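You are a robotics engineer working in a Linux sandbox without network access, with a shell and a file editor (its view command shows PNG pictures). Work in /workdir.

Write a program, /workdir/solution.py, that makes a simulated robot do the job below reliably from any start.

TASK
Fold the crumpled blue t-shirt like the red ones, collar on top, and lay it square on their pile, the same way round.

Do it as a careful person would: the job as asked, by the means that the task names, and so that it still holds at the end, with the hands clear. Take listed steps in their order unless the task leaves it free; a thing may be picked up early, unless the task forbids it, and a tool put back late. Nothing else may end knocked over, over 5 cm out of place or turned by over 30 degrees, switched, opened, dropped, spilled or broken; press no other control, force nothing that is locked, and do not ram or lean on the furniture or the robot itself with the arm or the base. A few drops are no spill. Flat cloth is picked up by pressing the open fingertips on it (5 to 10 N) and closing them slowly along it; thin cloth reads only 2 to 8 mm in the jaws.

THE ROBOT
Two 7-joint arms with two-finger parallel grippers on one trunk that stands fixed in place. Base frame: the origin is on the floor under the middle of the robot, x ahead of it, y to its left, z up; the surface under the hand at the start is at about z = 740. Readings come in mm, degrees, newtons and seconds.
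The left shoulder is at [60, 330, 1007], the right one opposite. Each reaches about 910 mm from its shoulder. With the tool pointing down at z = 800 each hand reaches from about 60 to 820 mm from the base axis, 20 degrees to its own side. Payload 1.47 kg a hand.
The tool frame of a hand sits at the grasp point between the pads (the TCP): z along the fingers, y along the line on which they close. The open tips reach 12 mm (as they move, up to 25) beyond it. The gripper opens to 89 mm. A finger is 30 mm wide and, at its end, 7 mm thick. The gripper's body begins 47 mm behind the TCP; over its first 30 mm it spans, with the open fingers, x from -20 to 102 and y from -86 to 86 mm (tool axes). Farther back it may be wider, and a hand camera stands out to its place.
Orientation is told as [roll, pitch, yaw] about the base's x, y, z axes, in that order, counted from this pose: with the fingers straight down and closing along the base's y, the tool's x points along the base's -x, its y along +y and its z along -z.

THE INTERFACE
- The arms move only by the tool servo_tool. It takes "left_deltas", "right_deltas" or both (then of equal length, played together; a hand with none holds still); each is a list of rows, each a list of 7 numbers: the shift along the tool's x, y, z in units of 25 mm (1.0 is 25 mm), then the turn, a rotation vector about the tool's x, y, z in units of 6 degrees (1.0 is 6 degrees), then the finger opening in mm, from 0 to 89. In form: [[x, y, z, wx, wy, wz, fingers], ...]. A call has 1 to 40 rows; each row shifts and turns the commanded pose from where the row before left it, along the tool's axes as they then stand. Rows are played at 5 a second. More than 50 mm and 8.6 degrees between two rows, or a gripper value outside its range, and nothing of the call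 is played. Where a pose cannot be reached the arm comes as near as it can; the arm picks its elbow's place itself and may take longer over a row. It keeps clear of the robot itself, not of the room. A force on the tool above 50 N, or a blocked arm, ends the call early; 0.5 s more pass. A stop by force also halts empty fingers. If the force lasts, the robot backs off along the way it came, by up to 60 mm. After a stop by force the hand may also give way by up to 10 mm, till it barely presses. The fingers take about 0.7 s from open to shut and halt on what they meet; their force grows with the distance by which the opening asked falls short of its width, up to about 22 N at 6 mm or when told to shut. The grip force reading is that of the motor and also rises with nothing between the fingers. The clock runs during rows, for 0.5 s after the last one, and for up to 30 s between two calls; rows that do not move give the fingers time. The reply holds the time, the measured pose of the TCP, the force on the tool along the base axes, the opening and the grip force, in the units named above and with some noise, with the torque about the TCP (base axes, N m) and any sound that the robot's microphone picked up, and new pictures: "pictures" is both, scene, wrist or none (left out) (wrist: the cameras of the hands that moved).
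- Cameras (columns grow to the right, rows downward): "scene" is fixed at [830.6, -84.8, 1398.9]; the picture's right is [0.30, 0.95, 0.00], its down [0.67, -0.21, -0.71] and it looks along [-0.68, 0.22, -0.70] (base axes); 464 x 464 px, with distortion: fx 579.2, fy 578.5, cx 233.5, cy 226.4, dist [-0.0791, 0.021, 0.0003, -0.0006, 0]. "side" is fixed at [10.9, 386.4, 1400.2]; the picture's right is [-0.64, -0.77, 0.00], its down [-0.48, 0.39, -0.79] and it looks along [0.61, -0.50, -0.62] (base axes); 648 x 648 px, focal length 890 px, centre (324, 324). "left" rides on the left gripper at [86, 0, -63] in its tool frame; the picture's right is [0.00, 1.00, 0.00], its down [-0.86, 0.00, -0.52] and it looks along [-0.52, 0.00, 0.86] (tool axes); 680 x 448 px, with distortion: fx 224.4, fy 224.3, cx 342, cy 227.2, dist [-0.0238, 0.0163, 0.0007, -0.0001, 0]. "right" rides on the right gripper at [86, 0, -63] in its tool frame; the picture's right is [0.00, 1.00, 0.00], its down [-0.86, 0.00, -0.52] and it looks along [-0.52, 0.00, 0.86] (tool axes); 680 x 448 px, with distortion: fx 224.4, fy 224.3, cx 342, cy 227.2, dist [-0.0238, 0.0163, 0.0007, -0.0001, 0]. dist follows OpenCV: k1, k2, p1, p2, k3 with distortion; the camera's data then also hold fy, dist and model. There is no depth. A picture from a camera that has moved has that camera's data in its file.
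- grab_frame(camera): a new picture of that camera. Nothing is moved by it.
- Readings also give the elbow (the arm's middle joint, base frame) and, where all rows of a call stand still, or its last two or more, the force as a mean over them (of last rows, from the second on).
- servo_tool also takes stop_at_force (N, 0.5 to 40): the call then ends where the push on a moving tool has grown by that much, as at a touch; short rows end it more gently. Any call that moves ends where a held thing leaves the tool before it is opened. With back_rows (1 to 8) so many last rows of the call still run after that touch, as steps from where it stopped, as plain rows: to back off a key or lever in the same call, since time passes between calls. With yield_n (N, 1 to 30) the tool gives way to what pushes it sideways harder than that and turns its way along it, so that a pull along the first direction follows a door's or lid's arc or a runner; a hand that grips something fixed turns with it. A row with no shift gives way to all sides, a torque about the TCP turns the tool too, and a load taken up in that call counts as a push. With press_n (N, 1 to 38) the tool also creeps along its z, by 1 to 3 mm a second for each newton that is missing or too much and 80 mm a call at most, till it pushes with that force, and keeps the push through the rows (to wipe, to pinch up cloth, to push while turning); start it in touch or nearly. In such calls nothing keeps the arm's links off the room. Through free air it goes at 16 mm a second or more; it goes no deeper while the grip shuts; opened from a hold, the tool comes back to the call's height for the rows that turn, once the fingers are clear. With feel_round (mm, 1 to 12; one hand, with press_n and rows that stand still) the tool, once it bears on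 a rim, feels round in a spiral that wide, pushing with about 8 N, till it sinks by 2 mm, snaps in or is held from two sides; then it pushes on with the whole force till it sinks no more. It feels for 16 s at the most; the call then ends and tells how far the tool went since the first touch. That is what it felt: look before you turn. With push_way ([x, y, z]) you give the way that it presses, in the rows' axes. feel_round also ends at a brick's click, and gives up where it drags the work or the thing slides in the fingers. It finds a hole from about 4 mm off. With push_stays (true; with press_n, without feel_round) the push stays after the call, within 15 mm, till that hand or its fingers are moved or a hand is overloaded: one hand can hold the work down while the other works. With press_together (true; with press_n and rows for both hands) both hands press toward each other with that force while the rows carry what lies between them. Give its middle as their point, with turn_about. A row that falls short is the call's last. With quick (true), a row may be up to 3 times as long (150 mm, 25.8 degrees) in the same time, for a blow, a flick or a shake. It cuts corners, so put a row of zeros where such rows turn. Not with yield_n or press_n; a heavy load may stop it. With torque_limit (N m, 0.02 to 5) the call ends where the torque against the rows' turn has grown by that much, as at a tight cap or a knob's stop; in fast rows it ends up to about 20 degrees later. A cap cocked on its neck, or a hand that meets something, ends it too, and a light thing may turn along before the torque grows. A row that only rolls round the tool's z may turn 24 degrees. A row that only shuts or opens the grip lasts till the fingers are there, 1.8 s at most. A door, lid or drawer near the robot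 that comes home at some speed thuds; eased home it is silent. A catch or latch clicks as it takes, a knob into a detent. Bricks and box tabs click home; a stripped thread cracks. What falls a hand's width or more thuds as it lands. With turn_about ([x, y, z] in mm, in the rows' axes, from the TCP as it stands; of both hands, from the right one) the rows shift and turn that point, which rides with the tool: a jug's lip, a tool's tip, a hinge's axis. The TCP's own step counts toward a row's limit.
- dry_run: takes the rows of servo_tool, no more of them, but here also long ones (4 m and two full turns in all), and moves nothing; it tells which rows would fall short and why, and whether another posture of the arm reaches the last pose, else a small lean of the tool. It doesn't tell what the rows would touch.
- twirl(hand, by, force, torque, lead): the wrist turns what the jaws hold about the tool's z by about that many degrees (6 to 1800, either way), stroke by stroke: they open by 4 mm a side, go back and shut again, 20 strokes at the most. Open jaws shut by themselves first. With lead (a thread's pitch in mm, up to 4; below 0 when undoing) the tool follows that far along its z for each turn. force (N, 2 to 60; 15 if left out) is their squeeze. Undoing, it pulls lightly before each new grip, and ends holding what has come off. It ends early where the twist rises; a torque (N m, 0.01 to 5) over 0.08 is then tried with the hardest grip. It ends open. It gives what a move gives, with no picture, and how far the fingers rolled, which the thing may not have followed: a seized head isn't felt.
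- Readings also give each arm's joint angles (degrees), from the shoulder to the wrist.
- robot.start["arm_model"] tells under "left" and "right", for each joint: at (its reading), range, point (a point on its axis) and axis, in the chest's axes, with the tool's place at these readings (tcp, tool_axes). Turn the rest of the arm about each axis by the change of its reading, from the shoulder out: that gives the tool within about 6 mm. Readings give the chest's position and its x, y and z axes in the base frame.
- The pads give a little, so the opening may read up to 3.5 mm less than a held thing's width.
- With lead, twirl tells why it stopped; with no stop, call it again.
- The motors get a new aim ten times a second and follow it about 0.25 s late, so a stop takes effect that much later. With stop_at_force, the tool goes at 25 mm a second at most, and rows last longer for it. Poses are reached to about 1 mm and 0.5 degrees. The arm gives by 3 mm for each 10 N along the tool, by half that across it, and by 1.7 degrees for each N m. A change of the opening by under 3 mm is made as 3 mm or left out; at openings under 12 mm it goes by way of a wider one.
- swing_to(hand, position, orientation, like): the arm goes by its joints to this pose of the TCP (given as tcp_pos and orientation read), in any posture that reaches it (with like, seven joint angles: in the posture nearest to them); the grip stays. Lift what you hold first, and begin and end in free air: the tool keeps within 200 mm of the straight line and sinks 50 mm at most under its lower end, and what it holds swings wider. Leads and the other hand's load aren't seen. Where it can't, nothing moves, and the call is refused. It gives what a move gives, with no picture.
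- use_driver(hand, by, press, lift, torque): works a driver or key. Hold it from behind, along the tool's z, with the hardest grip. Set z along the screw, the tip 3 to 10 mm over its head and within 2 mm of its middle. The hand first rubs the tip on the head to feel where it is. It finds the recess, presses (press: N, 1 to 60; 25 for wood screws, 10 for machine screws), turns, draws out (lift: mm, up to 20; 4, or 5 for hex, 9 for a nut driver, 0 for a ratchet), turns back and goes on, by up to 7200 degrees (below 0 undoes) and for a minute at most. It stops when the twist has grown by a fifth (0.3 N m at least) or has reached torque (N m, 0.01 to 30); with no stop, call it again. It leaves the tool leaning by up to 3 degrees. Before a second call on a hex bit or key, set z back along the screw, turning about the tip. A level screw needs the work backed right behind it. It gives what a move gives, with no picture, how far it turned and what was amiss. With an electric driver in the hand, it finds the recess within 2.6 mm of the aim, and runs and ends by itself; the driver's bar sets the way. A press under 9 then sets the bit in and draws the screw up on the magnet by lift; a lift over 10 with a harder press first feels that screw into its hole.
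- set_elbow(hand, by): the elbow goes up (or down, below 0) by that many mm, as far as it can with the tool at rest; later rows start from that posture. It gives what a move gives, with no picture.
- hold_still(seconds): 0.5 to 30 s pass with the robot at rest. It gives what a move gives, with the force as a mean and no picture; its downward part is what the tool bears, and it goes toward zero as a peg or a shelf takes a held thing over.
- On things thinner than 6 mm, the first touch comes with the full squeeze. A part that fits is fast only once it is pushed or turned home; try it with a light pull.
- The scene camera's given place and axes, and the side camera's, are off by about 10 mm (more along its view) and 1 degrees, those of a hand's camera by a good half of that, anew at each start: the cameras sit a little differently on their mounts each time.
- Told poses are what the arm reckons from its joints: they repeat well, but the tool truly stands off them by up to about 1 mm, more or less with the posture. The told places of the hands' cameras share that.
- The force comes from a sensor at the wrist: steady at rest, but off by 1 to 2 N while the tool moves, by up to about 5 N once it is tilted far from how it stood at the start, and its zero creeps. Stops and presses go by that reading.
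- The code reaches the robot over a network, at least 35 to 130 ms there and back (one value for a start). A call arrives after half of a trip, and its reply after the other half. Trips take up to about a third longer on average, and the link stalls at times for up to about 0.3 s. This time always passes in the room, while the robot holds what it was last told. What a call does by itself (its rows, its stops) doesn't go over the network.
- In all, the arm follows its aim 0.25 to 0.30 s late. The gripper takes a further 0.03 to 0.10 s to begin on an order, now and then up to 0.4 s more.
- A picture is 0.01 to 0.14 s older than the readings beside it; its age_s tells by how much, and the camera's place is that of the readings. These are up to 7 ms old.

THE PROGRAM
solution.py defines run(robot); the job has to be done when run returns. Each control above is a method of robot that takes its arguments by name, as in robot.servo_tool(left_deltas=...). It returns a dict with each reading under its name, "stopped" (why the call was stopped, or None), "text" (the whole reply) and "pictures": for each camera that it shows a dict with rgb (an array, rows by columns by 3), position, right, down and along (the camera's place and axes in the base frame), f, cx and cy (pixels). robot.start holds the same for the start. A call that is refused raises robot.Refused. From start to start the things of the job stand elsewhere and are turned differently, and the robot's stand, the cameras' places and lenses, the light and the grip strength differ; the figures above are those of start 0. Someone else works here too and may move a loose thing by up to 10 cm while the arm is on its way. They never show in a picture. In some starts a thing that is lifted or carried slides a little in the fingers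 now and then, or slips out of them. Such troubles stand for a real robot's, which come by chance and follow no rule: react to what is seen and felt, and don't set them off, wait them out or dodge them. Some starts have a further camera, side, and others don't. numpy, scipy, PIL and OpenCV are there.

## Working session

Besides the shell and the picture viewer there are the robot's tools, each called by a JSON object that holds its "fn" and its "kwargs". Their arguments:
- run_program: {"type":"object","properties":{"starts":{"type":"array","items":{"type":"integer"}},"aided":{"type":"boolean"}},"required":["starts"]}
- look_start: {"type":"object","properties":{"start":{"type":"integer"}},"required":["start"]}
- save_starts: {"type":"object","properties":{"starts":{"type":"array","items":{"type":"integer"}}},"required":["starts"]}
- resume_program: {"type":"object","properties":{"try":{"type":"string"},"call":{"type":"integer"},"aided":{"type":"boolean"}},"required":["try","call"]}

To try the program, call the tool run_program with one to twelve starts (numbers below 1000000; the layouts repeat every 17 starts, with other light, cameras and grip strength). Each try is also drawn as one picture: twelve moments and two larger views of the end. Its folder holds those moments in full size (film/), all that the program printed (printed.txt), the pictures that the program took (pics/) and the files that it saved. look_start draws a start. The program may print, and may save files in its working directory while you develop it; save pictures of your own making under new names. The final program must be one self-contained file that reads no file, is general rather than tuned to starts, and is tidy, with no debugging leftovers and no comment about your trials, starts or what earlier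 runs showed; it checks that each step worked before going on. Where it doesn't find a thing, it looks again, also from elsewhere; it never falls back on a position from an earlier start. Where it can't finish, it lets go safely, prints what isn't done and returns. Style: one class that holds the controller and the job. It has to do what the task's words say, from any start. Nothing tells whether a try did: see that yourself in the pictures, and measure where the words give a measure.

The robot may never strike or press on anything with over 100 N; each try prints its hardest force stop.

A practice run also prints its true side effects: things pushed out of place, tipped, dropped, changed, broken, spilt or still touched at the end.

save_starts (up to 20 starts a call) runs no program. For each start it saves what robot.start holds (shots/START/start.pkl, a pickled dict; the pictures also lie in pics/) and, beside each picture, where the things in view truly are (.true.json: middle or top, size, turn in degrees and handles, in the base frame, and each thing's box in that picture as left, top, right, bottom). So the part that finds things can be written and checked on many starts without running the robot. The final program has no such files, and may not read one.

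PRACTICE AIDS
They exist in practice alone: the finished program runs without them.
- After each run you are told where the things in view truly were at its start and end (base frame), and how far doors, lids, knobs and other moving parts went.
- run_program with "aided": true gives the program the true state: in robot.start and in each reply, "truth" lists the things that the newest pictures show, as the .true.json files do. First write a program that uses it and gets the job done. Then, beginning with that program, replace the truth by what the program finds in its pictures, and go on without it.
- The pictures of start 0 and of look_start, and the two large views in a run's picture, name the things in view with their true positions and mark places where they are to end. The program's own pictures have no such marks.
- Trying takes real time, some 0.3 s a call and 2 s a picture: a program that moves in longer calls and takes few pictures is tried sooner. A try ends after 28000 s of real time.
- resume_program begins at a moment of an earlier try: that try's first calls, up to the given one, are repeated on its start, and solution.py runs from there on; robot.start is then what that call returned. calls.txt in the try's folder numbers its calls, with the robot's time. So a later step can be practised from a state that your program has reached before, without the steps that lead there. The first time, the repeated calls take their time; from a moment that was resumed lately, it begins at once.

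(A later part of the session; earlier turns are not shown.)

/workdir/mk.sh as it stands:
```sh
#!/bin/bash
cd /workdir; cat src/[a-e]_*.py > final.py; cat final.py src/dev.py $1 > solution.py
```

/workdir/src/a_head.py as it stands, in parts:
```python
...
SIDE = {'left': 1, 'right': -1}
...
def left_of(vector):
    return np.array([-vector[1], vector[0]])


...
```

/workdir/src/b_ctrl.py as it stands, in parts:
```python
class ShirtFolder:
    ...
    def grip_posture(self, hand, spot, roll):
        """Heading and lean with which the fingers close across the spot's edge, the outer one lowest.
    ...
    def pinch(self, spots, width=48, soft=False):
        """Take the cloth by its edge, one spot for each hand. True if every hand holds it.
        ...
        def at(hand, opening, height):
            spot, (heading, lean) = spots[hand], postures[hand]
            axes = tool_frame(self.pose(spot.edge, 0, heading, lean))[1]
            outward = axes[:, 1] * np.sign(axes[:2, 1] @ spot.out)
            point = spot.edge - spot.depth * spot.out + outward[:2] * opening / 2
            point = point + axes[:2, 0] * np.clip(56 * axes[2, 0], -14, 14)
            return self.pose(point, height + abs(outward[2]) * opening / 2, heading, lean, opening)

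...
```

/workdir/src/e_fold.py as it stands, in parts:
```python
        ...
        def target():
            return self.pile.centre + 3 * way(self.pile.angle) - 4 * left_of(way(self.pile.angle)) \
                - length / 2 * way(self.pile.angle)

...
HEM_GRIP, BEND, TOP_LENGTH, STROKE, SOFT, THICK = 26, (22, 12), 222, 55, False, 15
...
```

```bash
cd /workdir && cat src/e_fold.py; cat src/dev.py; cat v1.py src/v1.py 2>/dev/null; cat mock.py
```

```text
    # ------------------------------------------------------------------ folding

    def arc(self, hand, start, end, shares, height, lean, dodge=(0, 0)):
        """Poses on the low arc along which a gripped edge is turned over, ending at that height."""
        top = 0.35 * np.linalg.norm(end - start)
        return [self.reaching(hand, start + share * (end - start), top * (4 * share * (1 - share)) ** 0.9 + height * share ** 0.5,
                              self.aim[hand][3], lean + share * np.array(dodge)) for share in shares]

    def stroke_off(self, hand, onward, length):
        """Poses with which the fingers open and stroke the gripped edge flat."""
        return [self.shifted(hand, np.r_[on * onward, up], 30)
                for on, up in ((8, 0), (14, 0), (length - 15, 1), (length, 10), (length, 70))]

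    def fold_axis(self, shirt, fit):
        """Middle of the hem and the way from there to the middle of the collar."""
        edges = self.profile(shirt, fit.hem, fit.along)
        waist = edges.at(140, np.nanmedian(edges.sides(100, 180).mean(0)))
        top = np.interp(np.abs(np.arange(-120, 121)), *np.array(HALF_OUTLINE[:2:-1]).T[::-1])
        offset = min(range(-35, 36), key=lambda u: np.nanstd(edges.ends(u - 120, u + 120)[1] - top))
        along = unit(edges.at(LENGTH, offset) - waist)
        return waist + along * np.nanmedian(self.profile(shirt, waist - 140 * along, along).ends(-90, 90)[0] - 140), along

    def fold_side(self, shirt, hem, along, near):
        """Fold one side over the back: the hand on that side takes the sleeve, the other one the hem."""
        far, side = OTHER[near], -SIDE[near]
        edges = self.profile(shirt, hem, along)
        sleeve = 270 + np.nanargmax(ndimage.uniform_filter1d(np.nanmax(side * edges.sides(270, 335), 0), 30))
        spots, ends = {}, {}
        for hand, v, bend, posture in ((far, HEM_GRIP, BEND[0], dict(swing=-30 * SIDE[far])), (near, sleeve, BEND[1], dict(tilt=16, ease=3))):
            u = np.nanmax(side * edges.sides(v - 12, v + 12))
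            spots[hand] = self.spot(edges.at(v, side * u), side * left_of(along), **posture)
            ends[hand] = edges.at(v, side * (self.pile.width - u + spots[hand].depth + bend))
        if not self.pinch(spots):
            return False
        ways = {}
        for hand, spot in spots.items():
            facing = way(self.aim[hand][3])
            ways[hand] = self.arc(hand, spot.edge - spot.depth * spot.out, ends[hand], (0.15, 0.5, 0.82, 1), 13,
                                  facing * (self.aim[hand][4:6] @ facing), (-16, 26 * SIDE[hand]) if hand == near else (0, 0))
        return self.carry(ways, GENTLE) and self.go({hand: self.stroke_off(hand, -spots[hand].out, STROKE) for hand in SIDE}, **GENTLE)

    def fold_sides(self, shirt):
        """Fold both sides in. Gives the shirt as it then lies, the middle of its hem and the way to its collar."""
        hem, along = self.fold_axis(shirt, self.match_outline(shirt))
        for near in ('right', 'left')[::self.free_side]:
            for _ in range(3):
                done = self.fold_side(shirt, hem, along, near)
                self.let_go()
                shirt = self.look(hem + along * LENGTH / 2, 6)
                if done:
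                    break
            else:
                raise RuntimeError('a side of the shirt could not be folded in')
        return shirt, hem, along

    def strip_frame(self, shirt, hem, along):
        """The frame set anew on the middle line and the end of the folded shirt."""
        edges = self.profile(shirt, hem, along)
        first, last = np.nanmedian(edges.ends(-55, 55)[0]), np.nanmax(edges.ends(-80, 80)[1])
        middles = edges.sides(first + 20, last - 45).mean(0)
        slope, offset = np.polyfit(int(first + 20) + np.arange(len(middles)), middles, 1)
        return edges.at(first, offset + slope * first), unit(along + slope * left_of(along))

    def fold_in_half(self, shirt, hem, along):
        """Draw the shirt within easy reach and bring its shoulders over to the hem, so that the collar lies on top."""
        for _ in range(3):
            hem, along = self.strip_frame(shirt, hem, along)
            edges = self.profile(shirt, hem, along)
            length = np.nanmax(edges.ends(-80, 80)[1])
            spots = {hand: self.spot(edges.at(np.nanmax(edges.ends(u - 12, u + 12)[1]), u), along, depth=32,
                                     heading=90 * side, tilt=-4, ease=0 if SOFT else 4)
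                     for hand, side in SIDE.items() for u in [-side * 68]}
            if self.pinch(spots, soft=SOFT):
                break
            self.let_go()
            shirt = self.look(hem + along * LENGTH / 2, 8)
        else:
            raise RuntimeError('the shirt could not be folded in half')
        draw = max(0, hem[0] - 640)
        overlap = 2 * TOP_LENGTH + 30 - length
        starts, ends, ways = {}, {}, {}
        for hand, spot in spots.items():
            grip = spot.edge - spot.depth * along
            starts[hand] = grip + draw * along
            ends[hand] = starts[hand] + (length - overlap - 8 - 2 * (grip - hem) @ along) * along
            lean = np.array([0, 8 * SIDE[hand]])
            ways[hand] = [self.reaching(hand, point, 16, self.aim[hand][3], lean) for point in (grip, starts[hand])]
            ways[hand] += self.arc(hand, starts[hand], ends[hand], (0.15, 0.4, 0.6), 17, lean)
        if self.carry(ways, GENTLE, pictures='wrist'):
            expected = self.spot(hem + draw * along, -along)
            seen = [edge for edge in (self.find_edge(hand, expected, 50) for hand in SIDE) if edge is not None]
            shift = np.mean(seen, 0) - expected.edge if seen else 0
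            if self.carry({hand: self.arc(hand, starts[hand], ends[hand] + shift, (0.82, 1), 17, np.array([0, 8 * side]))
                           for hand, side in SIDE.items()}, GENTLE):
                self.go({hand: self.stroke_off(hand, -along, 60) for hand in SIDE}, **GENTLE)
                return expected.edge + shift + (TOP_LENGTH - overlap) * along, -along
        raise RuntimeError('the shirt slipped while it was folded in half')

    # ------------------------------------------------------------------ laying it on the pile

    def lay_on_pile(self, fold, along):
        """Carry the folded shirt by its sides near the collar, which keeps the loose ends shut."""
        for _ in range(3):
            shirt = self.look(fold + along * TOP_LENGTH / 2, 14)
            fold, along = self.strip_frame(shirt, fold, along)
            edges = self.profile(shirt, fold, along)
            length = np.nanmax(edges.ends(-80, 80)[1])
            hang = length - 78
            spots = {hand: self.spot(edges.at(hang, side * np.nanmax(side * edges.sides(hang - 12, hang + 12))),
                                     side * left_of(along), depth=40, thick=THICK, heading=0, ease=0 if SOFT else 4)
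                     for hand, side in SIDE.items()}
            if self.pinch(spots, width=64, soft=SOFT):
                break
            self.let_go()
        else:
            raise RuntimeError('the folded shirt could not be picked up')
        grips = {hand: (spot.edge - spot.depth * spot.out - fold) @ left_of(along) + 4 * SIDE[hand]
                 for hand, spot in spots.items()}

        def ways(origin, turn, stations, tilt=8):
            return {hand: [self.reaching(hand, origin + v * way(turn) + grips[hand] * left_of(way(turn)), height, turn,
                                         30 * side * left_of(way(turn)) - tilt * way(turn))
                           for v, height in stations] for hand, side in SIDE.items()}

        def target():
            return self.pile.centre + 3 * way(self.pile.angle) - 4 * left_of(way(self.pile.angle)) \
                - length / 2 * way(self.pile.angle)

        held = self.carry(ways(fold, angle_of(along), [(hang - 10, 60), (hang - 70, 170), (30, 270)]), GENTLE)
        held = held and self.carry(ways(target(), self.pile.angle, [(-65, 270)], 14), pictures='wrist')
        if held:
            self.seen = [self.pile_in(self.now['pictures'][hand], hand) for hand in SIDE]
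        held = held and self.carry(ways(target(), self.pile.angle, [(-8, hang + 55), (hang / 2, hang / 2 + 52), (hang, 58)]), GENTLE)
        if not held:
            raise RuntimeError('the folded shirt slipped')
        aside = np.r_[left_of(way(self.pile.angle)), 0]
        self.go({hand: [self.shifted(hand, side * out * aside + [0, 0, up], 24) for out, up in ((2, 0), (4, 0), (35, 6), (55, 60))]
                 for hand, side in SIDE.items()}, **GENTLE)

    def run(self):
        try:
            shirt = self.spread(self.survey())
            self.lay_on_pile(*self.fold_in_half(*self.fold_sides(shirt)))
            self.look(self.pile.centre, 56)
        except (RuntimeError, self.robot.Refused) as reason:
            print('Not done:', reason)
            self.let_go()


HEM_GRIP, BEND, TOP_LENGTH, STROKE, SOFT, THICK = 26, (22, 12), 222, 55, False, 15
TW, HEM_PATH = -45, ((-115, 455), (-40, 390), (290, 90))


def run(robot):
    ShirtFolder(robot).run()

# ---- development wrapper
import os, time, pickle, traceback
np.set_printoptions(legacy='1.25', suppress=True, precision=1)
def log(*a):
    with open('log.txt','a') as f: print(*a,file=f)
I=lambda v:','.join('%.0f'%a for a in np.ravel(v))
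def startno(): return int(os.getcwd().split('start')[-1].split('_')[0])
class Spy:
    film=True
    def __init__(s,r,n=0): s.r=r; s.start=r.start; s.Refused=r.Refused; s.n=n; s.t0=time.time(); s.last=r.start
    def __getattr__(s,name):
        def f(**kw):
            if s.film and name=='servo_tool' and 'pictures' not in kw and not kw.get('quick') and (len(kw.get('left_deltas') or kw['right_deltas'])>3 and any(kw[k][-1][6]==0 for k in kw if 'deltas' in k)): kw['pictures']='both' if 'stop_at_force' in kw else 'wrist'
            L=getattr(s.r,name)(**kw); s.n+=1; s.last=L
            if s.film and name=='servo_tool':
                for k,p in (L.get('pictures') or {}).items(): cv2.imwrite('c%03d_%s.jpg'%(s.n,k[:2]),p['rgb'][:,:,::-1])
            if name=='servo_tool':
                log('%d t=%.1f re=%.0f n%d'%(s.n,L['clock'],time.time()-s.t0,len(kw.get('left_deltas') or kw['right_deltas'])),*['%s %s o%s F%s w%.1f|'%(h[0],I(L[h+'_tcp_pos']),I(L[h+'_orientation']),I(L[h+'_wrist_force']),L[h+'_gripper_width']) for h in SIDE if h+'_deltas' in kw],(L['stopped'] or '')[:40 if 'as was asked' in (L['stopped'] or '') else 400],*['!!'+l[:170] for l in L['text'].split(chr(10)) if 'short' in l or 'could not' in l or 'sound' in l or 'heard' in l])
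            return L
        return f
def show(x):
    if isinstance(x,SimpleNamespace): return '('+' '.join(k+'='+show(v) for k,v in vars(x).items() if k not in('mask','rim','thick','swing','tilt','depth','heading','ease','mark'))+')'
    if isinstance(x,dict): return ' '.join(str(k)[:1]+':'+show(v) for k,v in x.items()) if 'rgb' not in x else 'pic'
    if isinstance(x,(tuple,list)): return '['+' '.join(show(v) for v in x)+']'
    if isinstance(x,np.ndarray): return ','.join('%.3g'%a for a in x.ravel()[:8])
    if isinstance(x,(float,np.floating)): return '%.3g'%x
    return str(x)
def trace(name,args=False):
    g=getattr(ShirtFolder,name); static=isinstance(ShirtFolder.__dict__[name],staticmethod)
    def f(*a,**k):
        if args: log('>>',name,show(a[1:]),show(k))
        r=g(*a,**k)
        if not args: log('  =',name,show(r))
        return r
    setattr(ShirtFolder,name,staticmethod(f) if static else f)
def snap(F,picture,hand,height,centre,tag=''):
    rgb=picture['rgb']; s=np.arange(300,-300,-1.0); P=np.stack(np.meshgrid(centre[0]+s,centre[1]+s,indexing='ij'),-1)
    px=project(remounted(picture,F.mount[hand]),np.concatenate([P,np.full((600,600,1),TABLE+height)],-1)).astype(np.float32)
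    o=cv2.remap(rgb,px,None,cv2.INTER_CUBIC)[:,:,::-1].copy()
    for d in range(-3,4):
        x=round(centre[0]/100)*100+d*100; v=int(centre[0]+300-x); cv2.line(o,(0,v),(8,v),(0,0,255)); cv2.putText(o,'%d'%x,(9,v+4),0,0.45,(0,0,255))
        y=round(centre[1]/100)*100+d*100; u=int(centre[1]+300-y); cv2.line(o,(u,600),(u,592),(0,0,255)); cv2.putText(o,'%d'%y,(u-12,590),0,0.45,(0,0,255))
    cv2.putText(o,'%s c%d %s'%(os.path.basename(os.getcwd()),F.robot.n,tag),(50,20),0,0.6,(0,255,255),2)
    cv2.imwrite('look_%03d.png'%F.robot.n,o)
_shirt_in=ShirtFolder.shirt_in
def shirt_in(F,picture,hand,height=4):
    r=_shirt_in(F,picture,hand,height)
    if r is not None and F.robot.n:
        snap(F,picture,hand,height,(r.rim.min(0)+r.rim.max(0))/2); log('  = shirt',F.robot.n,show(r),'area',area(r.mask))
        pickle.dump((dict(picture),hand,F.mount[hand],height),open('look_%03d.pkl'%F.robot.n,'wb'))
        for t in F.robot.last.get('truth') or []:
            if 'blue' in t['name']: log('   TRUTH',np.array(t['own_corners']+[t['neck']]).astype(int).tolist(),t['lies_open'],t['top_z'])
    return r
ShirtFolder.shirt_in=shirt_in
for n_ in('match_outline','pile_in','print_in','edge_in','find_edge','lies_ready','fold_axis','strip_frame'): trace(n_)
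for n_ in('put_down','pinch','lay_on_pile'): trace(n_,True)
def resumed(robot,n):
    """a folder at a later moment: survey results and camera mounts come from the earlier try"""
    F=ShirtFolder(Spy(robot,n)); F.__dict__.update(pickle.load(open('/workdir/v/survey_%d.pkl'%startno(),'rb')))
    for h in SIDE:
        w=robot.start[h+'_gripper_width']; F.aim[h][6]=0 if w<15 else min(89,w)
    return F
_survey=ShirtFolder.survey
def survey(F):
    r=_survey(F); d={k:v for k,v in vars(F).items() if k not in('robot','now','aim')}; log('survey',show({k[:1]:v for k,v in d.items()}))
    try: pickle.dump(d,open('survey.pkl','wb'))
    except Exception as e: log(e)
    return r
ShirtFolder.survey=survey
def run(robot):
    try: ShirtFolder(Spy(robot)).run()
    except Exception: log(traceback.format_exc()); raise
k_=startno()//17
SOFT=bool(k_%2); THICK=11 if SOFT else 15
TW,HEM_PATH=[(-45,HEM_PATH),(-10,HEM_PATH),(-75,HEM_PATH),(-45,((-150,450),(-150,330),(-100,300),(290,70)))][k_//2%4]
import sys,pickle,os,shutil,types
shutil.rmtree('/tmp/mock_start0',ignore_errors=True); os.makedirs('/tmp/mock_start0'); os.chdir('/tmp/mock_start0')
exec(open('/workdir/solution.py').read())
sys.path.insert(0,'/workdir'); import lib
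PILES=[(425,-295),(525,-344),(375,-345),(525,-700),(425,-395),(425,-245),(425,-345),(475,-394),(475,-245),(525,-145),(425,-295),(575,-394),(475,-394),(425,-245),(525,-444),(375,-295),(375,-395)]
HEAP=[(519,114),(622,49),(490,-12),(608,-337),(516,24),(405,157),(509,73),(545,34),(571,84),(572,182),(544,131),(597,-15),(579,14),(513,89),(604,-123),(468,123),(457,-44)]
def body(s,h):
    p,R=s.p[h],s.R[h]; z=R[:,2]; w=p-247*z; d=SHOULDER[h]-w; j=w+76*unit(d-(d@z)*z); L=min(np.linalg.norm(j-SHOULDER[h]),648); e=unit(j-SHOULDER[h])
    a=(298**2-351**2+L*L)/(2*L); el=SHOULDER[h]+a*e+np.sqrt(max(298**2-a*a,0))*unit([0,0,1]-e[2]*e)
    seg=lambda a,b,r,n=12:np.c_[np.linspace(a,b,n),np.full(n,r)]
    g=20+s.g[h]/2
    return np.vstack([seg(p-100*z,w,45),seg(w,j,48,4),seg(j,el,48,20),seg(el,SHOULDER[h],60),seg(p+R@[0,-g,-62],p+R@[0,g,-62],22,6),seg(p+R@[0,0,-66],p+R@[85,0,-66],24,6),seg(p,p-60*z,15,3)])
def clear(s):
    a,b=body(s,'left'),body(s,'right'); D=np.linalg.norm(a[:,None,:3]-b[None,:,:3],axis=-1)-a[:,None,3]-b[None,:,3]
    N=['hand']*12+['off']*4+['fore']*20+['upper']*12+['body']*6+['cam']*6+['fing']*3; i,j=np.unravel_index(D.argmin(),D.shape)
    if os.environ.get('V') and D.min()<float(os.environ['V']): print(s.stage,'%.1f'%s.t,round(D.min()),N[i],N[j],*['%s %s lean %s'%(h[0],I(s.p[h]),I(np.degrees(np.arcsin(-s.R[h][:2,2])))) for h in SIDE])
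    return D.min()
class Mock:
    class Refused(Exception): pass
    def __init__(s,k):
        st=pickle.load(open(f'/workdir/shots/{k}/start.pkl','rb')); s.pile=np.array(PILES[k],float); s.t=0; s.start=st
        s.p={h:np.array(st[h+'_tcp_pos']) for h in SIDE}; s.R={h:lib.rpy(*st[h+'_orientation']) for h in SIDE}; s.g={h:89 for h in SIDE}
        s.psi={h:180*np.sign(SIDE[h]*st[h+'_joint angles'][6]) for h in SIDE}
        s.shape=np.array(HEAP[k])+np.array([(-45,125),(60,70),(112,-87),(-50,-85),(-110,0)]); s.lemon=None; s.notes=set(); s.cl={}; s.stage=''
    def pic(s,h):
        R=s.R[h]; p=dict(position=s.p[h]+R@CAMERA,right=R@[0,1,0],down=R@[-.857,0,-.515],along=R@[-.515,0,.857],f=224.,cx=340.,cy=224.)
        im=np.full((448,680,3),(190,110,60),np.uint8)
        def poly(P,z,c):
            P=np.array(P,float); Q=np.concatenate([np.linspace(a,b,60) for a,b in zip(P,np.roll(P,-1,0))]); d=np.c_[Q,np.full(len(Q),z)]-p['position']
            zz=np.maximum(d@p['along'],20); uv=np.c_[d@p['right']/zz*224+340,d@p['down']/zz*224+224]
            cv2.fillPoly(im,[np.round(uv*8).astype(np.int32)],c,shift=3)
        xe=s.pile[0]-200; poly([(xe,-1200),(xe,1200),(xe+800,1200),(xe+800,-1200)],740,(170,170,160))
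        poly(s.pile+[(-107,-93),(-107,93),(107,93),(107,-93)],774,(150,50,30)); el=np.array([way(a)*[27,40] for a in range(0,360,20)])
        poly(s.pile+[-58,0]+el,781,(220,180,20)); poly(s.shape,744+s.__dict__.get('z',0),(30,80,140))
        if s.lemon is not None: poly(s.lemon+el,750,(220,180,20))
        p['rgb']=im; return p
    def reply(s,cams=(),stopped=None):
        L=dict(clock=s.t,stopped=stopped,text='',pictures={h:s.pic(h) for h in cams})
        for h in SIDE:
            low=s.p[h][2]+24.5*s.R[h][2,2]<760
            L.update({h+'_tcp_pos':s.p[h].tolist(),h+'_orientation':lib.torpy(s.R[h]).tolist(),h+'_wrist_force':[0,-SIDE[h]*2*bool(stopped),6*low],h+'_gripper_width':max(s.g[h],4),h+'_joint angles':[0]*6+[SIDE[h]*(s.psi[h]-angle_of(s.p[h]-SHOULDER[h]))]})
        return L
    def grab_frame(s,camera): return s.reply([camera])
    def servo_tool(s,pictures=None,quick=False,stop_at_force=None,press_n=None,**kw):
        hs=[h for h in SIDE if h+'_deltas' in kw]; n=len(kw[hs[0]+'_deltas']); assert all(len(kw[h+'_deltas'])==n for h in hs) and n<=40
        stopped=None
        for i in range(n):
            for h in hs:
                r=np.array(kw[h+'_deltas'][i]); m=3 if quick else 1
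                assert np.linalg.norm(r[:3])*25<=50*m and np.linalg.norm(r[3:6])*6<=8.6*m and 0<=r[6]<=89,(r,quick)
                a=angle_of(s.R[h][:,0]); s.p[h]=s.p[h]+s.R[h]@r[:3]*25; s.R[h]=s.R[h]@Rotation.from_rotvec(r[3:6]*6,degrees=True).as_matrix(); s.g[h]=r[6]; s.psi[h]+=wrap(angle_of(s.R[h][:,0])-a)
                d=lib.wristd(h,s.p[h],s.R[h]); tw=s.psi[h]-angle_of(s.p[h]-SHOULDER[h])
                if d>646: s.notes.add(f'{s.stage}:{h} far{int(d//10*10)}')
                if abs(tw)>140 and s.t>4: s.notes.add(f'{s.stage}:{h} twist{int(tw//10*10)}')
                if s.R[h][2,2]>-.64: s.notes.add(f'{s.stage}:{h} lean>50')
            s.t+=.2
            c=clear(s); s.cl[s.stage]=min(s.cl.get(s.stage,999),round(c))
            if stop_at_force and np.linalg.norm(s.p['left']-s.p['right'])>275: stopped='force'; break
        s.t+=.6; return s.reply(hs if pictures else (),stopped)
def hook(name,fn):
    g=getattr(ShirtFolder,name)
    def f(F,*a,**k):
        M.stage=name; r=g(F,*a,**k); fn(F); M.stage='after '+name; return r
    setattr(ShirtFolder,name,f)
def place(F,P): return np.array([F.collar_x+432,F.middle])+np.array(P,float)*[-1,1]
def h1(F):
    c=F.line()[0]; M.shape=np.array([c[0],c[1]-215])+np.array([(-130,-30),(175,25),(150,260),(-150,230)])
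def h2(F): M.shape=place(F,OUTLINE)
def h3(F):
    M.k=getattr(M,'k',0)+1
    if M.k==1: M.shape=place(F,np.c_[OUTLINE[:,0],np.maximum(OUTLINE[:,1],-90)])
    if M.k==2: M.shape=place(F,[(0,-90),(0,90),(412,90),(432,49),(424,0),(432,-49),(412,-90)])
_to=ShirtFolder.fold_side
def to(F,*a,**k):
    r=_to(F,*a,**k)
    if r: h3(F)
    return r
ShirtFolder.fold_side=to
def h4(F): M.shape=place(F,[(180,-90),(180,90),(-20,90),(-40,49),(-32,0),(-40,-49),(-20,-90)]); M.lemon=place(F,[125,0]); M.z=10; d=[F.collar_x+432-640,0]; M.shape-=d; M.lemon-=d
def h5(F): M.shape=M.shape-M.shape.mean(0)+M.pile; M.lemon=None; M.z=52
for n,f in(('lay_by_tips',h1),('lay_by_hem',h2),('fold_sides',lambda F:0),('fold_in_half',h4),('lay_on_pile',h5)): hook(n,f)
ShirtFolder.calibrate=lambda *a:True
for k in map(int,sys.argv[1:]):
    M=Mock(k); open('log.txt','w'); run(M); print(k,round(M.t),sorted(M.notes),{k:v for k,v in M.cl.items() if v<70})
```

```bash
cd /workdir && V=30 python3 mock.py 16 | tail -30; ls runs | tail -5; ls v
```

```text
lay_on_pile 92.6 25 off upper l 220,-300,1034 lean -13,30 r 220,-432,1034 lean -13,-30
lay_on_pile 92.8 -18 off upper l 196,-333,1034 lean -13,30 r 196,-465,1034 lean -13,-30
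lay_on_pile 93.6 22 off upper l 216,-333,1010 lean -11,30 r 216,-465,1010 lean -11,-30
16 100 ['fold_in_half:left twist140', 'fold_in_half:right twist-150'] {'lay_by_tips': 50, 'lay_by_hem': 50, 'fold_in_half': 55, 'lay_on_pile': -18}
013_start1
013_start11
013_start16
013_start7
013_start8
a.png
cal.pkl
m.png
o.png
starts0.png
starts1.png
starts2.png
```

```bash
cd /workdir && cat m.py; ls runs/013_start8 | tr '\n' ' '; python3 m.py r 013 3 9 1 7 8 11
```

```text
import sys,cv2,numpy as np,glob
# m.py COLS files...   or  m.py r RUN from to starts... (one row a start)
if sys.argv[1]=='r':
    a,b=int(sys.argv[3]),int(sys.argv[4]); rows=[sorted(glob.glob(f'runs/{sys.argv[2]}_start{k}/look_*.png'))[a:b or None] for k in sys.argv[5:]]
    cols=max(map(len,rows)); fs=[f for r in rows for f in r+[None]*(cols-len(r))]
else: cols=int(sys.argv[1]); fs=sys.argv[2:]
s=min(600,1560//cols)
ims=[cv2.resize(cv2.imread(f),(s,s),interpolation=cv2.INTER_AREA) if f else np.zeros((s,s,3),np.uint8) for f in fs]
while len(ims)%cols: ims.append(ims[0]*0)
cv2.imwrite('v/m.png',np.vstack([np.hstack(ims[i:i+cols]) for i in range(0,len(ims),cols)]))
calls.txt film film.png log.txt look_004.pkl look_004.png look_014.pkl look_014.png look_025.pkl look_025.png look_034.pkl look_034.png look_043.pkl look_043.png look_052.pkl look_052.png look_064.pkl look_064.png pics printed.txt solution.py survey.pkl 
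```

View /workdir/v/m.png

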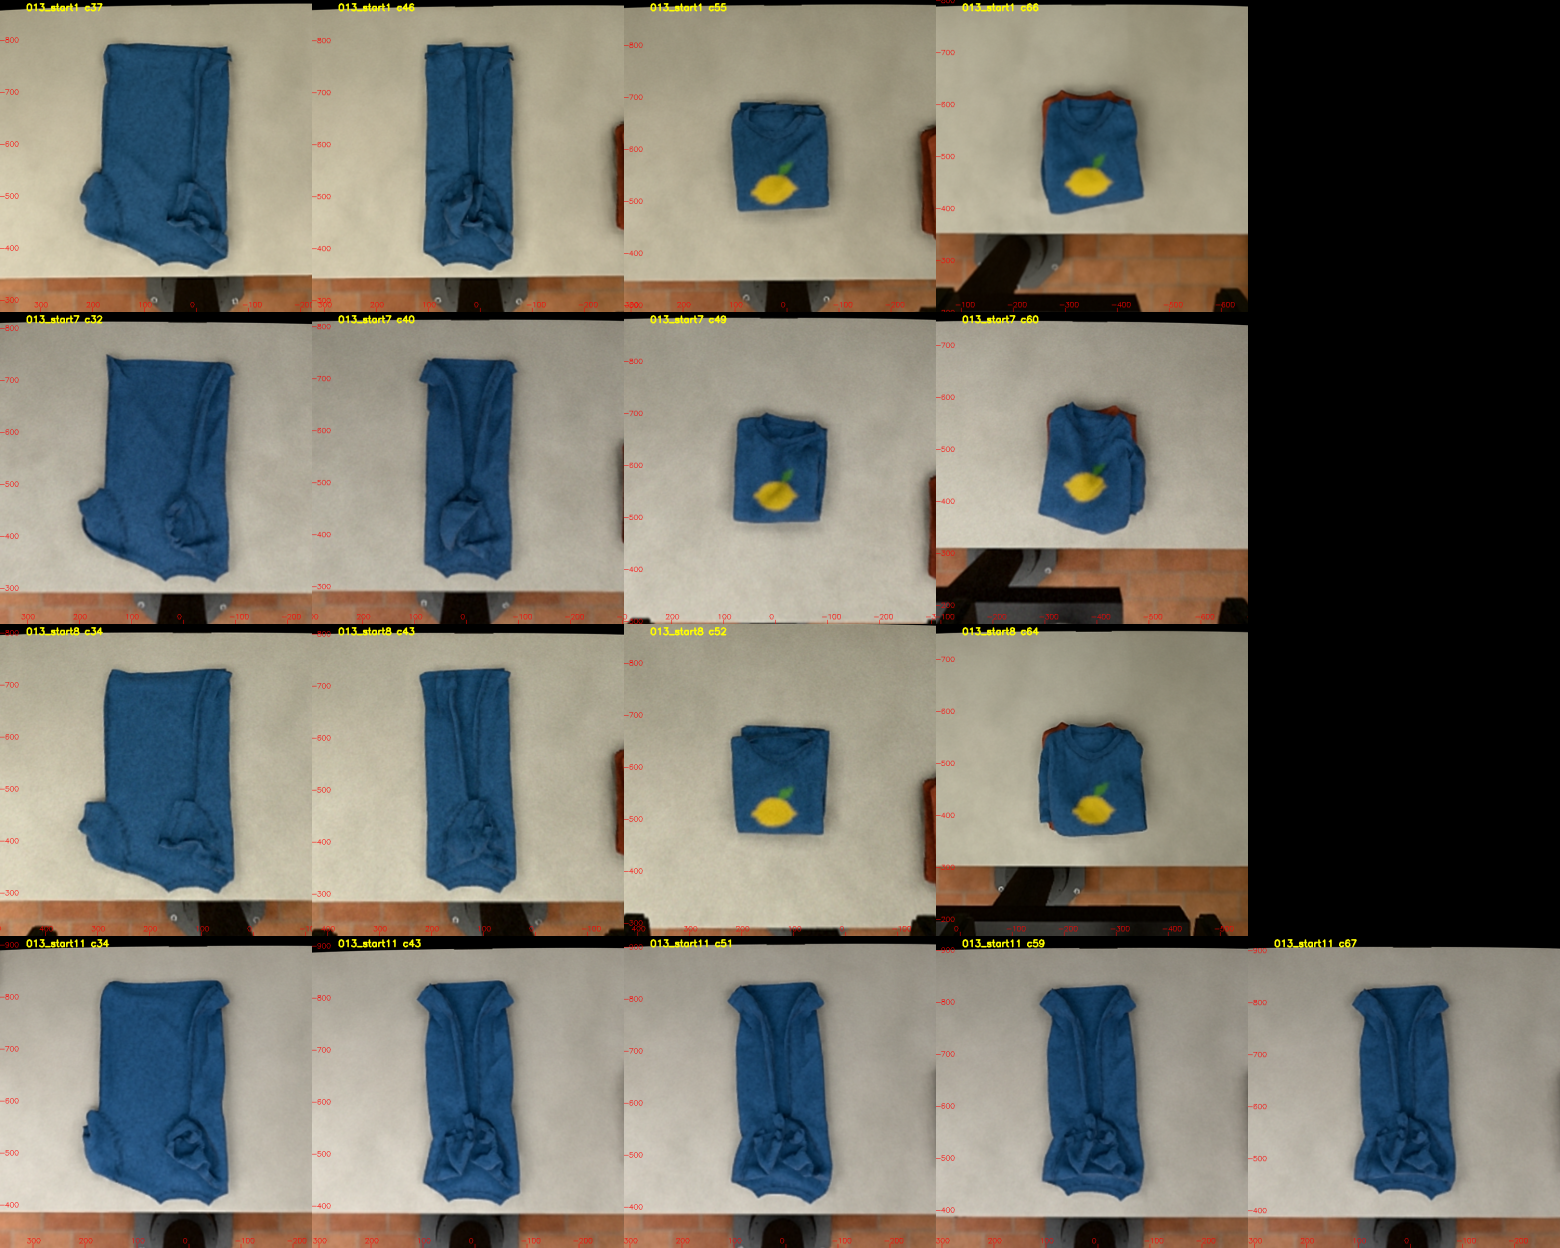

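```bash
cd /workdir && python3 - <<'E'
import re
p='src/e_fold.py'; s=open(p).read()
old=s[s.index("        spots, ends = {}, {}\n        for hand, v, bend, posture"):s.index("        if not self.pinch(spots):\n            return False\n        ways = {}\n")]
new='''
        def spot_at(v, **posture):
            return self.spot(edges.at(v, side * np.nanmax(side * edges.sides(v - 12, v + 12))), side * left_of(along), **posture)

        corners = (spot_at(v, swing=-30 * SIDE[far]) for v in range(HEM_GRIP, 120, 6))
        spots = {near: spot_at(sleeve, tilt=16, ease=3),
                 far: next((spot for spot in corners if self.grip_posture(far, spot, 4)), None)}
        if spots[far] is None:
            return False
        ends = {hand: spot.edge + spot.out * (self.pile.width - 2 * (spot.edge - hem) @ spot.out + spot.depth + BEND[hand == near])
                for hand, spot in spots.items()}
'''
s=s.replace(old,new)
s=s.replace("[(-65, 270)], 14)","[(max(-65, 250 - target()[0]), 270)], 14)")
open(p,'w').write(s)
E
./mk.sh v1.py; python3 mock.py 0 1 2 4 5 6 7 8 11 12 13 14 15 16
```

```text
0 99 ['fold_in_half:right twist-150', 'fold_in_half:right twist-160'] {'lay_by_tips': 59, 'lay_by_hem': 51, 'fold_sides': 62, 'fold_in_half': 55, 'lay_on_pile': 43}
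1 100 ['fold_in_half:left twist140', 'fold_in_half:right twist-150'] {'lay_by_tips': 52, 'lay_by_hem': 38, 'fold_sides': 41, 'fold_in_half': 55, 'lay_on_pile': 43}
2 99 ['fold_in_half:left twist140', 'fold_in_half:right twist-150'] {'lay_by_tips': 54, 'lay_by_hem': 51, 'fold_in_half': 55, 'lay_on_pile': 42}
4 100 ['fold_in_half:left twist140', 'fold_in_half:right twist-150'] {'lay_by_tips': 57, 'lay_by_hem': 51, 'fold_in_half': 55, 'lay_on_pile': 42}
5 99 ['fold_in_half:right twist-150', 'fold_in_half:right twist-160', 'fold_sides:right lean>50'] {'lay_by_tips': 58, 'lay_by_hem': 53, 'fold_in_half': 55, 'lay_on_pile': 43}
6 99 ['fold_in_half:left twist140', 'fold_in_half:right twist-150'] {'lay_by_tips': 59, 'lay_by_hem': 50, 'fold_in_half': 55, 'lay_on_pile': 42}
7 100 ['fold_in_half:left twist140', 'fold_in_half:right twist-150'] {'lay_by_tips': 59, 'lay_by_hem': 49, 'fold_in_half': 55, 'lay_on_pile': 42}
8 99 ['fold_in_half:right twist-150', 'fold_in_half:right twist-160', 'fold_sides:right lean>50'] {'lay_by_tips': 58, 'lay_by_hem': 49, 'fold_sides': 69, 'fold_in_half': 55, 'lay_on_pile': 42}
11 100 ['fold_in_half:left twist140', 'fold_in_half:right twist-150', 'fold_sides:left lean>50', 'fold_sides:right lean>50', 'lay_by_hem:left far640'] {'lay_by_tips': 42, 'lay_by_hem': 63, 'fold_sides': 18, 'fold_in_half': 55, 'lay_on_pile': 42}
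12 100 ['fold_in_half:left twist140', 'fold_in_half:right twist-150'] {'lay_by_tips': 57, 'lay_by_hem': 50, 'fold_in_half': 55, 'lay_on_pile': 42}
13 99 ['fold_in_half:right twist-150', 'fold_in_half:right twist-160', 'fold_sides:right lean>50'] {'lay_by_tips': 59, 'lay_by_hem': 53, 'fold_in_half': 55, 'lay_on_pile': 43}
14 100 ['after lay_on_pile:left lean>50', 'fold_in_half:left twist140', 'fold_in_half:right twist-150', 'lay_on_pile:left lean>50'] {'lay_by_tips': 52, 'lay_by_hem': 37, 'fold_sides': 49, 'fold_in_half': 55, 'lay_on_pile': 42}
15 99 ['fold_in_half:right twist-150', 'fold_in_half:right twist-160'] {'lay_by_tips': 59, 'lay_by_hem': 51, 'fold_sides': 62, 'fold_in_half': 55, 'lay_on_pile': 43}
16 100 ['fold_in_half:left twist140', 'fold_in_half:right twist-150'] {'lay_by_tips': 50, 'lay_by_hem': 50, 'fold_in_half': 55, 'lay_on_pile': 42}
```

{"fn": "run_program", "kwargs": {"starts": [136,18,36,55,73,91,109,127,46,132,99,28], "aided": true}}

```text
start 136: the program ran to its end; ended at 158 s after 64 calls; force stops 0; side effects: none; picture: runs/014_start136/film.png
truly, at the start (base frame, mm): blue t-shirt middle [519.0, 114.0, 766.0], its own corners (two of the hem, then the upper outer ends) [[538.0, 110.0, 741.0], [496.0, 162.0, 741.0], [469.0, 195.0, 745.0], [595.0, 51.0, 741.0]], the middle of its top edge [503.0, 228.0, 741.0], 24% lying open; folded red t-shirt middle [425.0, -295.0, 771.0], turned -89.0 degrees; folded red t-shirt middle [435.0, -291.0, 750.0], turned -91.0 degrees
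truly, at the end (base frame, mm): blue t-shirt middle [420.0, -301.0, 796.0], its own corners (two of the hem, then the upper outer ends) [[511.0, -294.0, 797.0], [499.0, -315.0, 797.0], [421.0, -380.0, 789.0], [414.0, -220.0, 790.0]], the middle of its top edge [533.0, -299.0, 787.0], 25% lying open; folded red t-shirt middle [425.0, -295.0, 771.0], turned -89.0 degrees; folded red t-shirt middle [435.0, -291.0, 750.0], turned -91.0 degrees

start 18: the program ran to its end; ended at 225 s after 82 calls; force stops 0; side effects: none; picture: runs/014_start18/film.png
truly, at the start (base frame, mm): blue t-shirt middle [622.0, 49.0, 766.0], its own corners (two of the hem, then the upper outer ends) [[637.0, 37.0, 741.0], [624.0, 102.0, 741.0], [616.0, 143.0, 745.0], [660.0, -43.0, 741.0]], the middle of its top edge [660.0, 157.0, 741.0], 24% lying open; folded red t-shirt middle [525.0, -344.0, 771.0], turned -89.0 degrees; folded red t-shirt middle [535.0, -340.0, 750.0], turned -91.0 degrees
truly, at the end (base frame, mm): blue t-shirt middle [564.0, 49.0, 747.0], its own corners (two of the hem, then the upper outer ends) [[783.0, 180.0, 751.0], [780.0, -31.0, 759.0], [494.0, -4.0, 769.0], [467.0, 197.0, 741.0]], the middle of its top edge [369.0, 17.0, 743.0], 70% lying open; folded red t-shirt middle [525.0, -344.0, 771.0], turned -89.0 degrees; folded red t-shirt middle [535.0, -340.0, 750.0], turned -91.0 degrees
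Not done: a side of the shirt could not be folded in

start 36: the program ran to its end; ended at 162 s after 62 calls; force stops 0; side effects: none; picture: runs/014_start36/film.png
truly, at the start (base frame, mm): blue t-shirt middle [490.0, -12.0, 766.0], its own corners (two of the hem, then the upper outer ends) [[507.0, -19.0, 741.0], [478.0, 41.0, 741.0], [460.0, 79.0, 745.0], [549.0, -91.0, 741.0]], the middle of its top edge [500.0, 103.0, 741.0], 24% lying open; folded red t-shirt middle [375.0, -345.0, 771.0], turned -89.0 degrees; folded red t-shirt middle [385.0, -340.0, 750.0], turned -91.0 degrees
truly, at the end (base frame, mm): blue t-shirt middle [364.0, -339.0, 796.0], its own corners (two of the hem, then the upper outer ends) [[445.0, -245.0, 772.0], [433.0, -386.0, 797.0], [400.0, -386.0, 790.0], [295.0, -274.0, 805.0]], the middle of its top edge [487.0, -311.0, 783.0], 31% lying open; folded red t-shirt middle [375.0, -345.0, 771.0], turned -89.0 degrees; folded red t-shirt middle [385.0, -340.0, 750.0], turned -91.0 degrees

start 55: the program ran to its end; ended at 160 s after 61 calls; force stops 0; side effects: none; picture: runs/014_start55/film.png
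truly, at the start (base frame, mm): blue t-shirt middle [516.0, 24.0, 766.0], its own corners (two of the hem, then the upper outer ends) [[535.0, 20.0, 741.0], [494.0, 73.0, 741.0], [467.0, 105.0, 745.0], [591.0, -40.0, 741.0]], the middle of its top edge [501.0, 138.0, 741.0], 24% lying open; folded red t-shirt middle [425.0, -395.0, 771.0], turned -89.0 degrees; folded red t-shirt middle [435.0, -390.0, 750.0], turned -91.0 degrees
truly, at the end (base frame, mm): blue t-shirt middle [410.0, -393.0, 796.0], its own corners (two of the hem, then the upper outer ends) [[494.0, -316.0, 789.0], [496.0, -457.0, 792.0], [407.0, -465.0, 791.0], [371.0, -310.0, 780.0]], the middle of its top edge [530.0, -372.0, 784.0], 30% lying open; folded red t-shirt middle [425.0, -395.0, 771.0], turned -89.0 degrees; folded red t-shirt middle [435.0, -390.0, 750.0], turned -91.0 degrees

start 73: the program ran to its end; ended at 290 s after 115 calls; force stops 4, the hardest at 50 N; side effects: none; picture: runs/014_start73/film.png
truly, at the start (base frame, mm): blue t-shirt middle [405.0, 158.0, 766.0], its own corners (two of the hem, then the upper outer ends) [[419.0, 145.0, 741.0], [411.0, 211.0, 741.0], [405.0, 252.0, 745.0], [436.0, 64.0, 741.0]], the middle of its top edge [450.0, 263.0, 741.0], 24% lying open; folded red t-shirt middle [425.0, -245.0, 771.0], turned -89.0 degrees; folded red t-shirt middle [435.0, -240.0, 750.0], turned -91.0 degrees
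truly, at the end (base frame, mm): blue t-shirt middle [498.0, 113.0, 744.0], its own corners (two of the hem, then the upper outer ends) [[720.0, 271.0, 751.0], [697.0, -24.0, 741.0], [414.0, -43.0, 741.0], [414.0, 279.0, 741.0]], the middle of its top edge [298.0, 112.0, 742.0], 94% lying open; folded red t-shirt middle [435.0, -240.0, 750.0], turned -91.0 degrees; folded red t-shirt middle [425.0, -245.0, 771.0], turned -89.0 degrees; wicker wash basket middle [760.0, 730.0, 785.0], turned -82.0 degrees
Not done: the shirt could not be spread out

start 91: the program ran to its end; ended at 217 s after 82 calls; force stops 0; side effects: none; picture: runs/014_start91/film.png
truly, at the start (base frame, mm): blue t-shirt middle [509.0, 73.0, 766.0], its own corners (two of the hem, then the upper outer ends) [[528.0, 75.0, 741.0], [473.0, 113.0, 741.0], [439.0, 137.0, 745.0], [600.0, 34.0, 741.0]], the middle of its top edge [461.0, 178.0, 741.0], 24% lying open; folded red t-shirt middle [425.0, -345.0, 771.0], turned -89.0 degrees; folded red t-shirt middle [435.0, -340.0, 750.0], turned -91.0 degrees
truly, at the end (base frame, mm): blue t-shirt middle [392.0, -348.0, 794.0], its own corners (two of the hem, then the upper outer ends) [[461.0, -328.0, 788.0], [463.0, -389.0, 794.0], [373.0, -452.0, 772.0], [348.0, -257.0, 764.0]], the middle of its top edge [525.0, -338.0, 784.0], 33% lying open; folded red t-shirt middle [425.0, -345.0, 771.0], turned -89.0 degrees; folded red t-shirt middle [435.0, -340.0, 750.0], turned -91.0 degrees

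start 109: the program ran to its end; ended at 275 s after 101 calls; force stops 0; side effects: none; picture: runs/014_start109/film.png
truly, at the start (base frame, mm): blue t-shirt middle [545.0, 34.0, 766.0], its own corners (two of the hem, then the upper outer ends) [[562.0, 25.0, 741.0], [538.0, 87.0, 741.0], [523.0, 126.0, 745.0], [597.0, -50.0, 741.0]], the middle of its top edge [565.0, 147.0, 741.0], 24% lying open; folded red t-shirt middle [475.0, -394.0, 771.0], turned -89.0 degrees; folded red t-shirt middle [485.0, -390.0, 750.0], turned -91.0 degrees
truly, at the end (base frame, mm): blue t-shirt middle [468.0, -398.0, 798.0], its own corners (two of the hem, then the upper outer ends) [[537.0, -390.0, 795.0], [551.0, -459.0, 792.0], [479.0, -428.0, 796.0], [475.0, -336.0, 792.0]], the middle of its top edge [561.0, -389.0, 783.0], 25% lying open; folded red t-shirt middle [475.0, -395.0, 771.0], turned -89.0 degrees; folded red t-shirt middle [485.0, -390.0, 750.0], turned -91.0 degrees

start 127: the program ran to its end; ended at 279 s after 102 calls; force stops 0; side effects: none; picture: runs/014_start127/film.png
truly, at the start (base frame, mm): blue t-shirt middle [571.0, 84.0, 766.0], its own corners (two of the hem, then the upper outer ends) [[587.0, 73.0, 741.0], [568.0, 137.0, 741.0], [555.0, 177.0, 745.0], [617.0, -4.0, 741.0]], the middle of its top edge [599.0, 195.0, 741.0], 24% lying open; folded red t-shirt middle [475.0, -245.0, 771.0], turned -89.0 degrees; folded red t-shirt middle [485.0, -241.0, 750.0], turned -91.0 degrees
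truly, at the end (base frame, mm): blue t-shirt middle [472.0, -247.0, 797.0], its own corners (two of the hem, then the upper outer ends) [[561.0, -239.0, 791.0], [538.0, -311.0, 802.0], [478.0, -255.0, 789.0], [448.0, -210.0, 790.0]], the middle of its top edge [580.0, -249.0, 790.0], 23% lying open; folded red t-shirt middle [475.0, -245.0, 771.0], turned -89.0 degrees; folded red t-shirt middle [485.0, -241.0, 750.0], turned -91.0 degrees

start 46: the program ran to its end; ended at 169 s after 64 calls; force stops 0; side effects: none; picture: runs/014_start46/film.png
truly, at the start (base frame, mm): blue t-shirt middle [579.0, 14.0, 766.0], its own corners (two of the hem, then the upper outer ends) [[598.0, 16.0, 741.0], [544.0, 54.0, 741.0], [509.0, 78.0, 745.0], [670.0, -26.0, 741.0]], the middle of its top edge [532.0, 119.0, 741.0], 24% lying open; folded red t-shirt middle [475.0, -394.0, 771.0], turned -89.0 degrees; folded red t-shirt middle [485.0, -390.0, 750.0], turned -91.0 degrees
truly, at the end (base frame, mm): blue t-shirt middle [453.0, -407.0, 799.0], its own corners (two of the hem, then the upper outer ends) [[457.0, -455.0, 783.0], [549.0, -443.0, 794.0], [474.0, -407.0, 794.0], [417.0, -349.0, 806.0]], the middle of its top edge [581.0, -387.0, 783.0], 27% lying open; folded red t-shirt middle [475.0, -395.0, 771.0], turned -89.0 degrees; folded red t-shirt middle [485.0, -390.0, 750.0], turned -91.0 degrees

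start 132: the program ran to its end; ended at 159 s after 65 calls; force stops 0; side effects: none; picture: runs/014_start132/film.png
truly, at the start (base frame, mm): blue t-shirt middle [513.0, 89.0, 766.0], its own corners (two of the hem, then the upper outer ends) [[530.0, 83.0, 741.0], [495.0, 140.0, 741.0], [473.0, 175.0, 745.0], [580.0, 17.0, 741.0]], the middle of its top edge [510.0, 204.0, 741.0], 24% lying open; folded red t-shirt middle [425.0, -245.0, 771.0], turned -89.0 degrees; folded red t-shirt middle [435.0, -240.0, 750.0], turned -91.0 degrees
truly, at the end (base frame, mm): blue t-shirt middle [414.0, -245.0, 798.0], its own corners (two of the hem, then the upper outer ends) [[489.0, -194.0, 799.0], [488.0, -308.0, 791.0], [456.0, -280.0, 789.0], [400.0, -202.0, 791.0]], the middle of its top edge [523.0, -238.0, 784.0], 25% lying open; folded red t-shirt middle [425.0, -245.0, 771.0], turned -89.0 degrees; folded red t-shirt middle [435.0, -240.0, 750.0], turned -91.0 degrees

start 99: the program ran to its end; ended at 305 s after 122 calls; force stops 1, the hardest at 50 N; side effects: none; picture: runs/014_start99/film.png
truly, at the start (base frame, mm): blue t-shirt middle [604.0, -123.0, 766.0], its own corners (two of the hem, then the upper outer ends) [[623.0, -127.0, 741.0], [581.0, -74.0, 741.0], [555.0, -42.0, 745.0], [680.0, -186.0, 741.0]], the middle of its top edge [588.0, -9.0, 741.0], 24% lying open; folded red t-shirt middle [525.0, -444.0, 771.0], turned -89.0 degrees; folded red t-shirt middle [535.0, -440.0, 750.0], turned -91.0 degrees
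truly, at the end (base frame, mm): blue t-shirt middle [553.0, 22.0, 748.0], its own corners (two of the hem, then the upper outer ends) [[774.0, 135.0, 757.0], [770.0, -49.0, 755.0], [428.0, -37.0, 759.0], [448.0, 167.0, 741.0]], the middle of its top edge [365.0, 3.0, 747.0], 67% lying open
Not done: a side of the shirt could not be folded in

start 28: the program ran to its end; ended at 164 s after 62 calls; force stops 0; side effects: none; picture: runs/014_start28/film.png
truly, at the start (base frame, mm): blue t-shirt middle [597.0, -15.0, 766.0], its own corners (two of the hem, then the upper outer ends) [[612.0, -26.0, 741.0], [595.0, 38.0, 741.0], [583.0, 79.0, 745.0], [641.0, -104.0, 741.0]], the middle of its top edge [627.0, 96.0, 741.0], 24% lying open; folded red t-shirt middle [575.0, -394.0, 771.0], turned -89.0 degrees; folded red t-shirt middle [585.0, -390.0, 750.0], turned -91.0 degrees
truly, at the end (base frame, mm): blue t-shirt middle [556.0, -413.0, 795.0], its own corners (two of the hem, then the upper outer ends) [[655.0, -364.0, 790.0], [648.0, -469.0, 792.0], [507.0, -474.0, 790.0], [510.0, -309.0, 777.0]], the middle of its top edge [682.0, -408.0, 784.0], 31% lying open; folded red t-shirt middle [575.0, -394.0, 771.0], turned -89.0 degrees; folded red t-shirt middle [585.0, -390.0, 750.0], turned -91.0 degrees
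```

```bash
cd /workdir; python3 m.py r 014 -5 0 136 36 55 46 132 28
```

```text
(no output)
```

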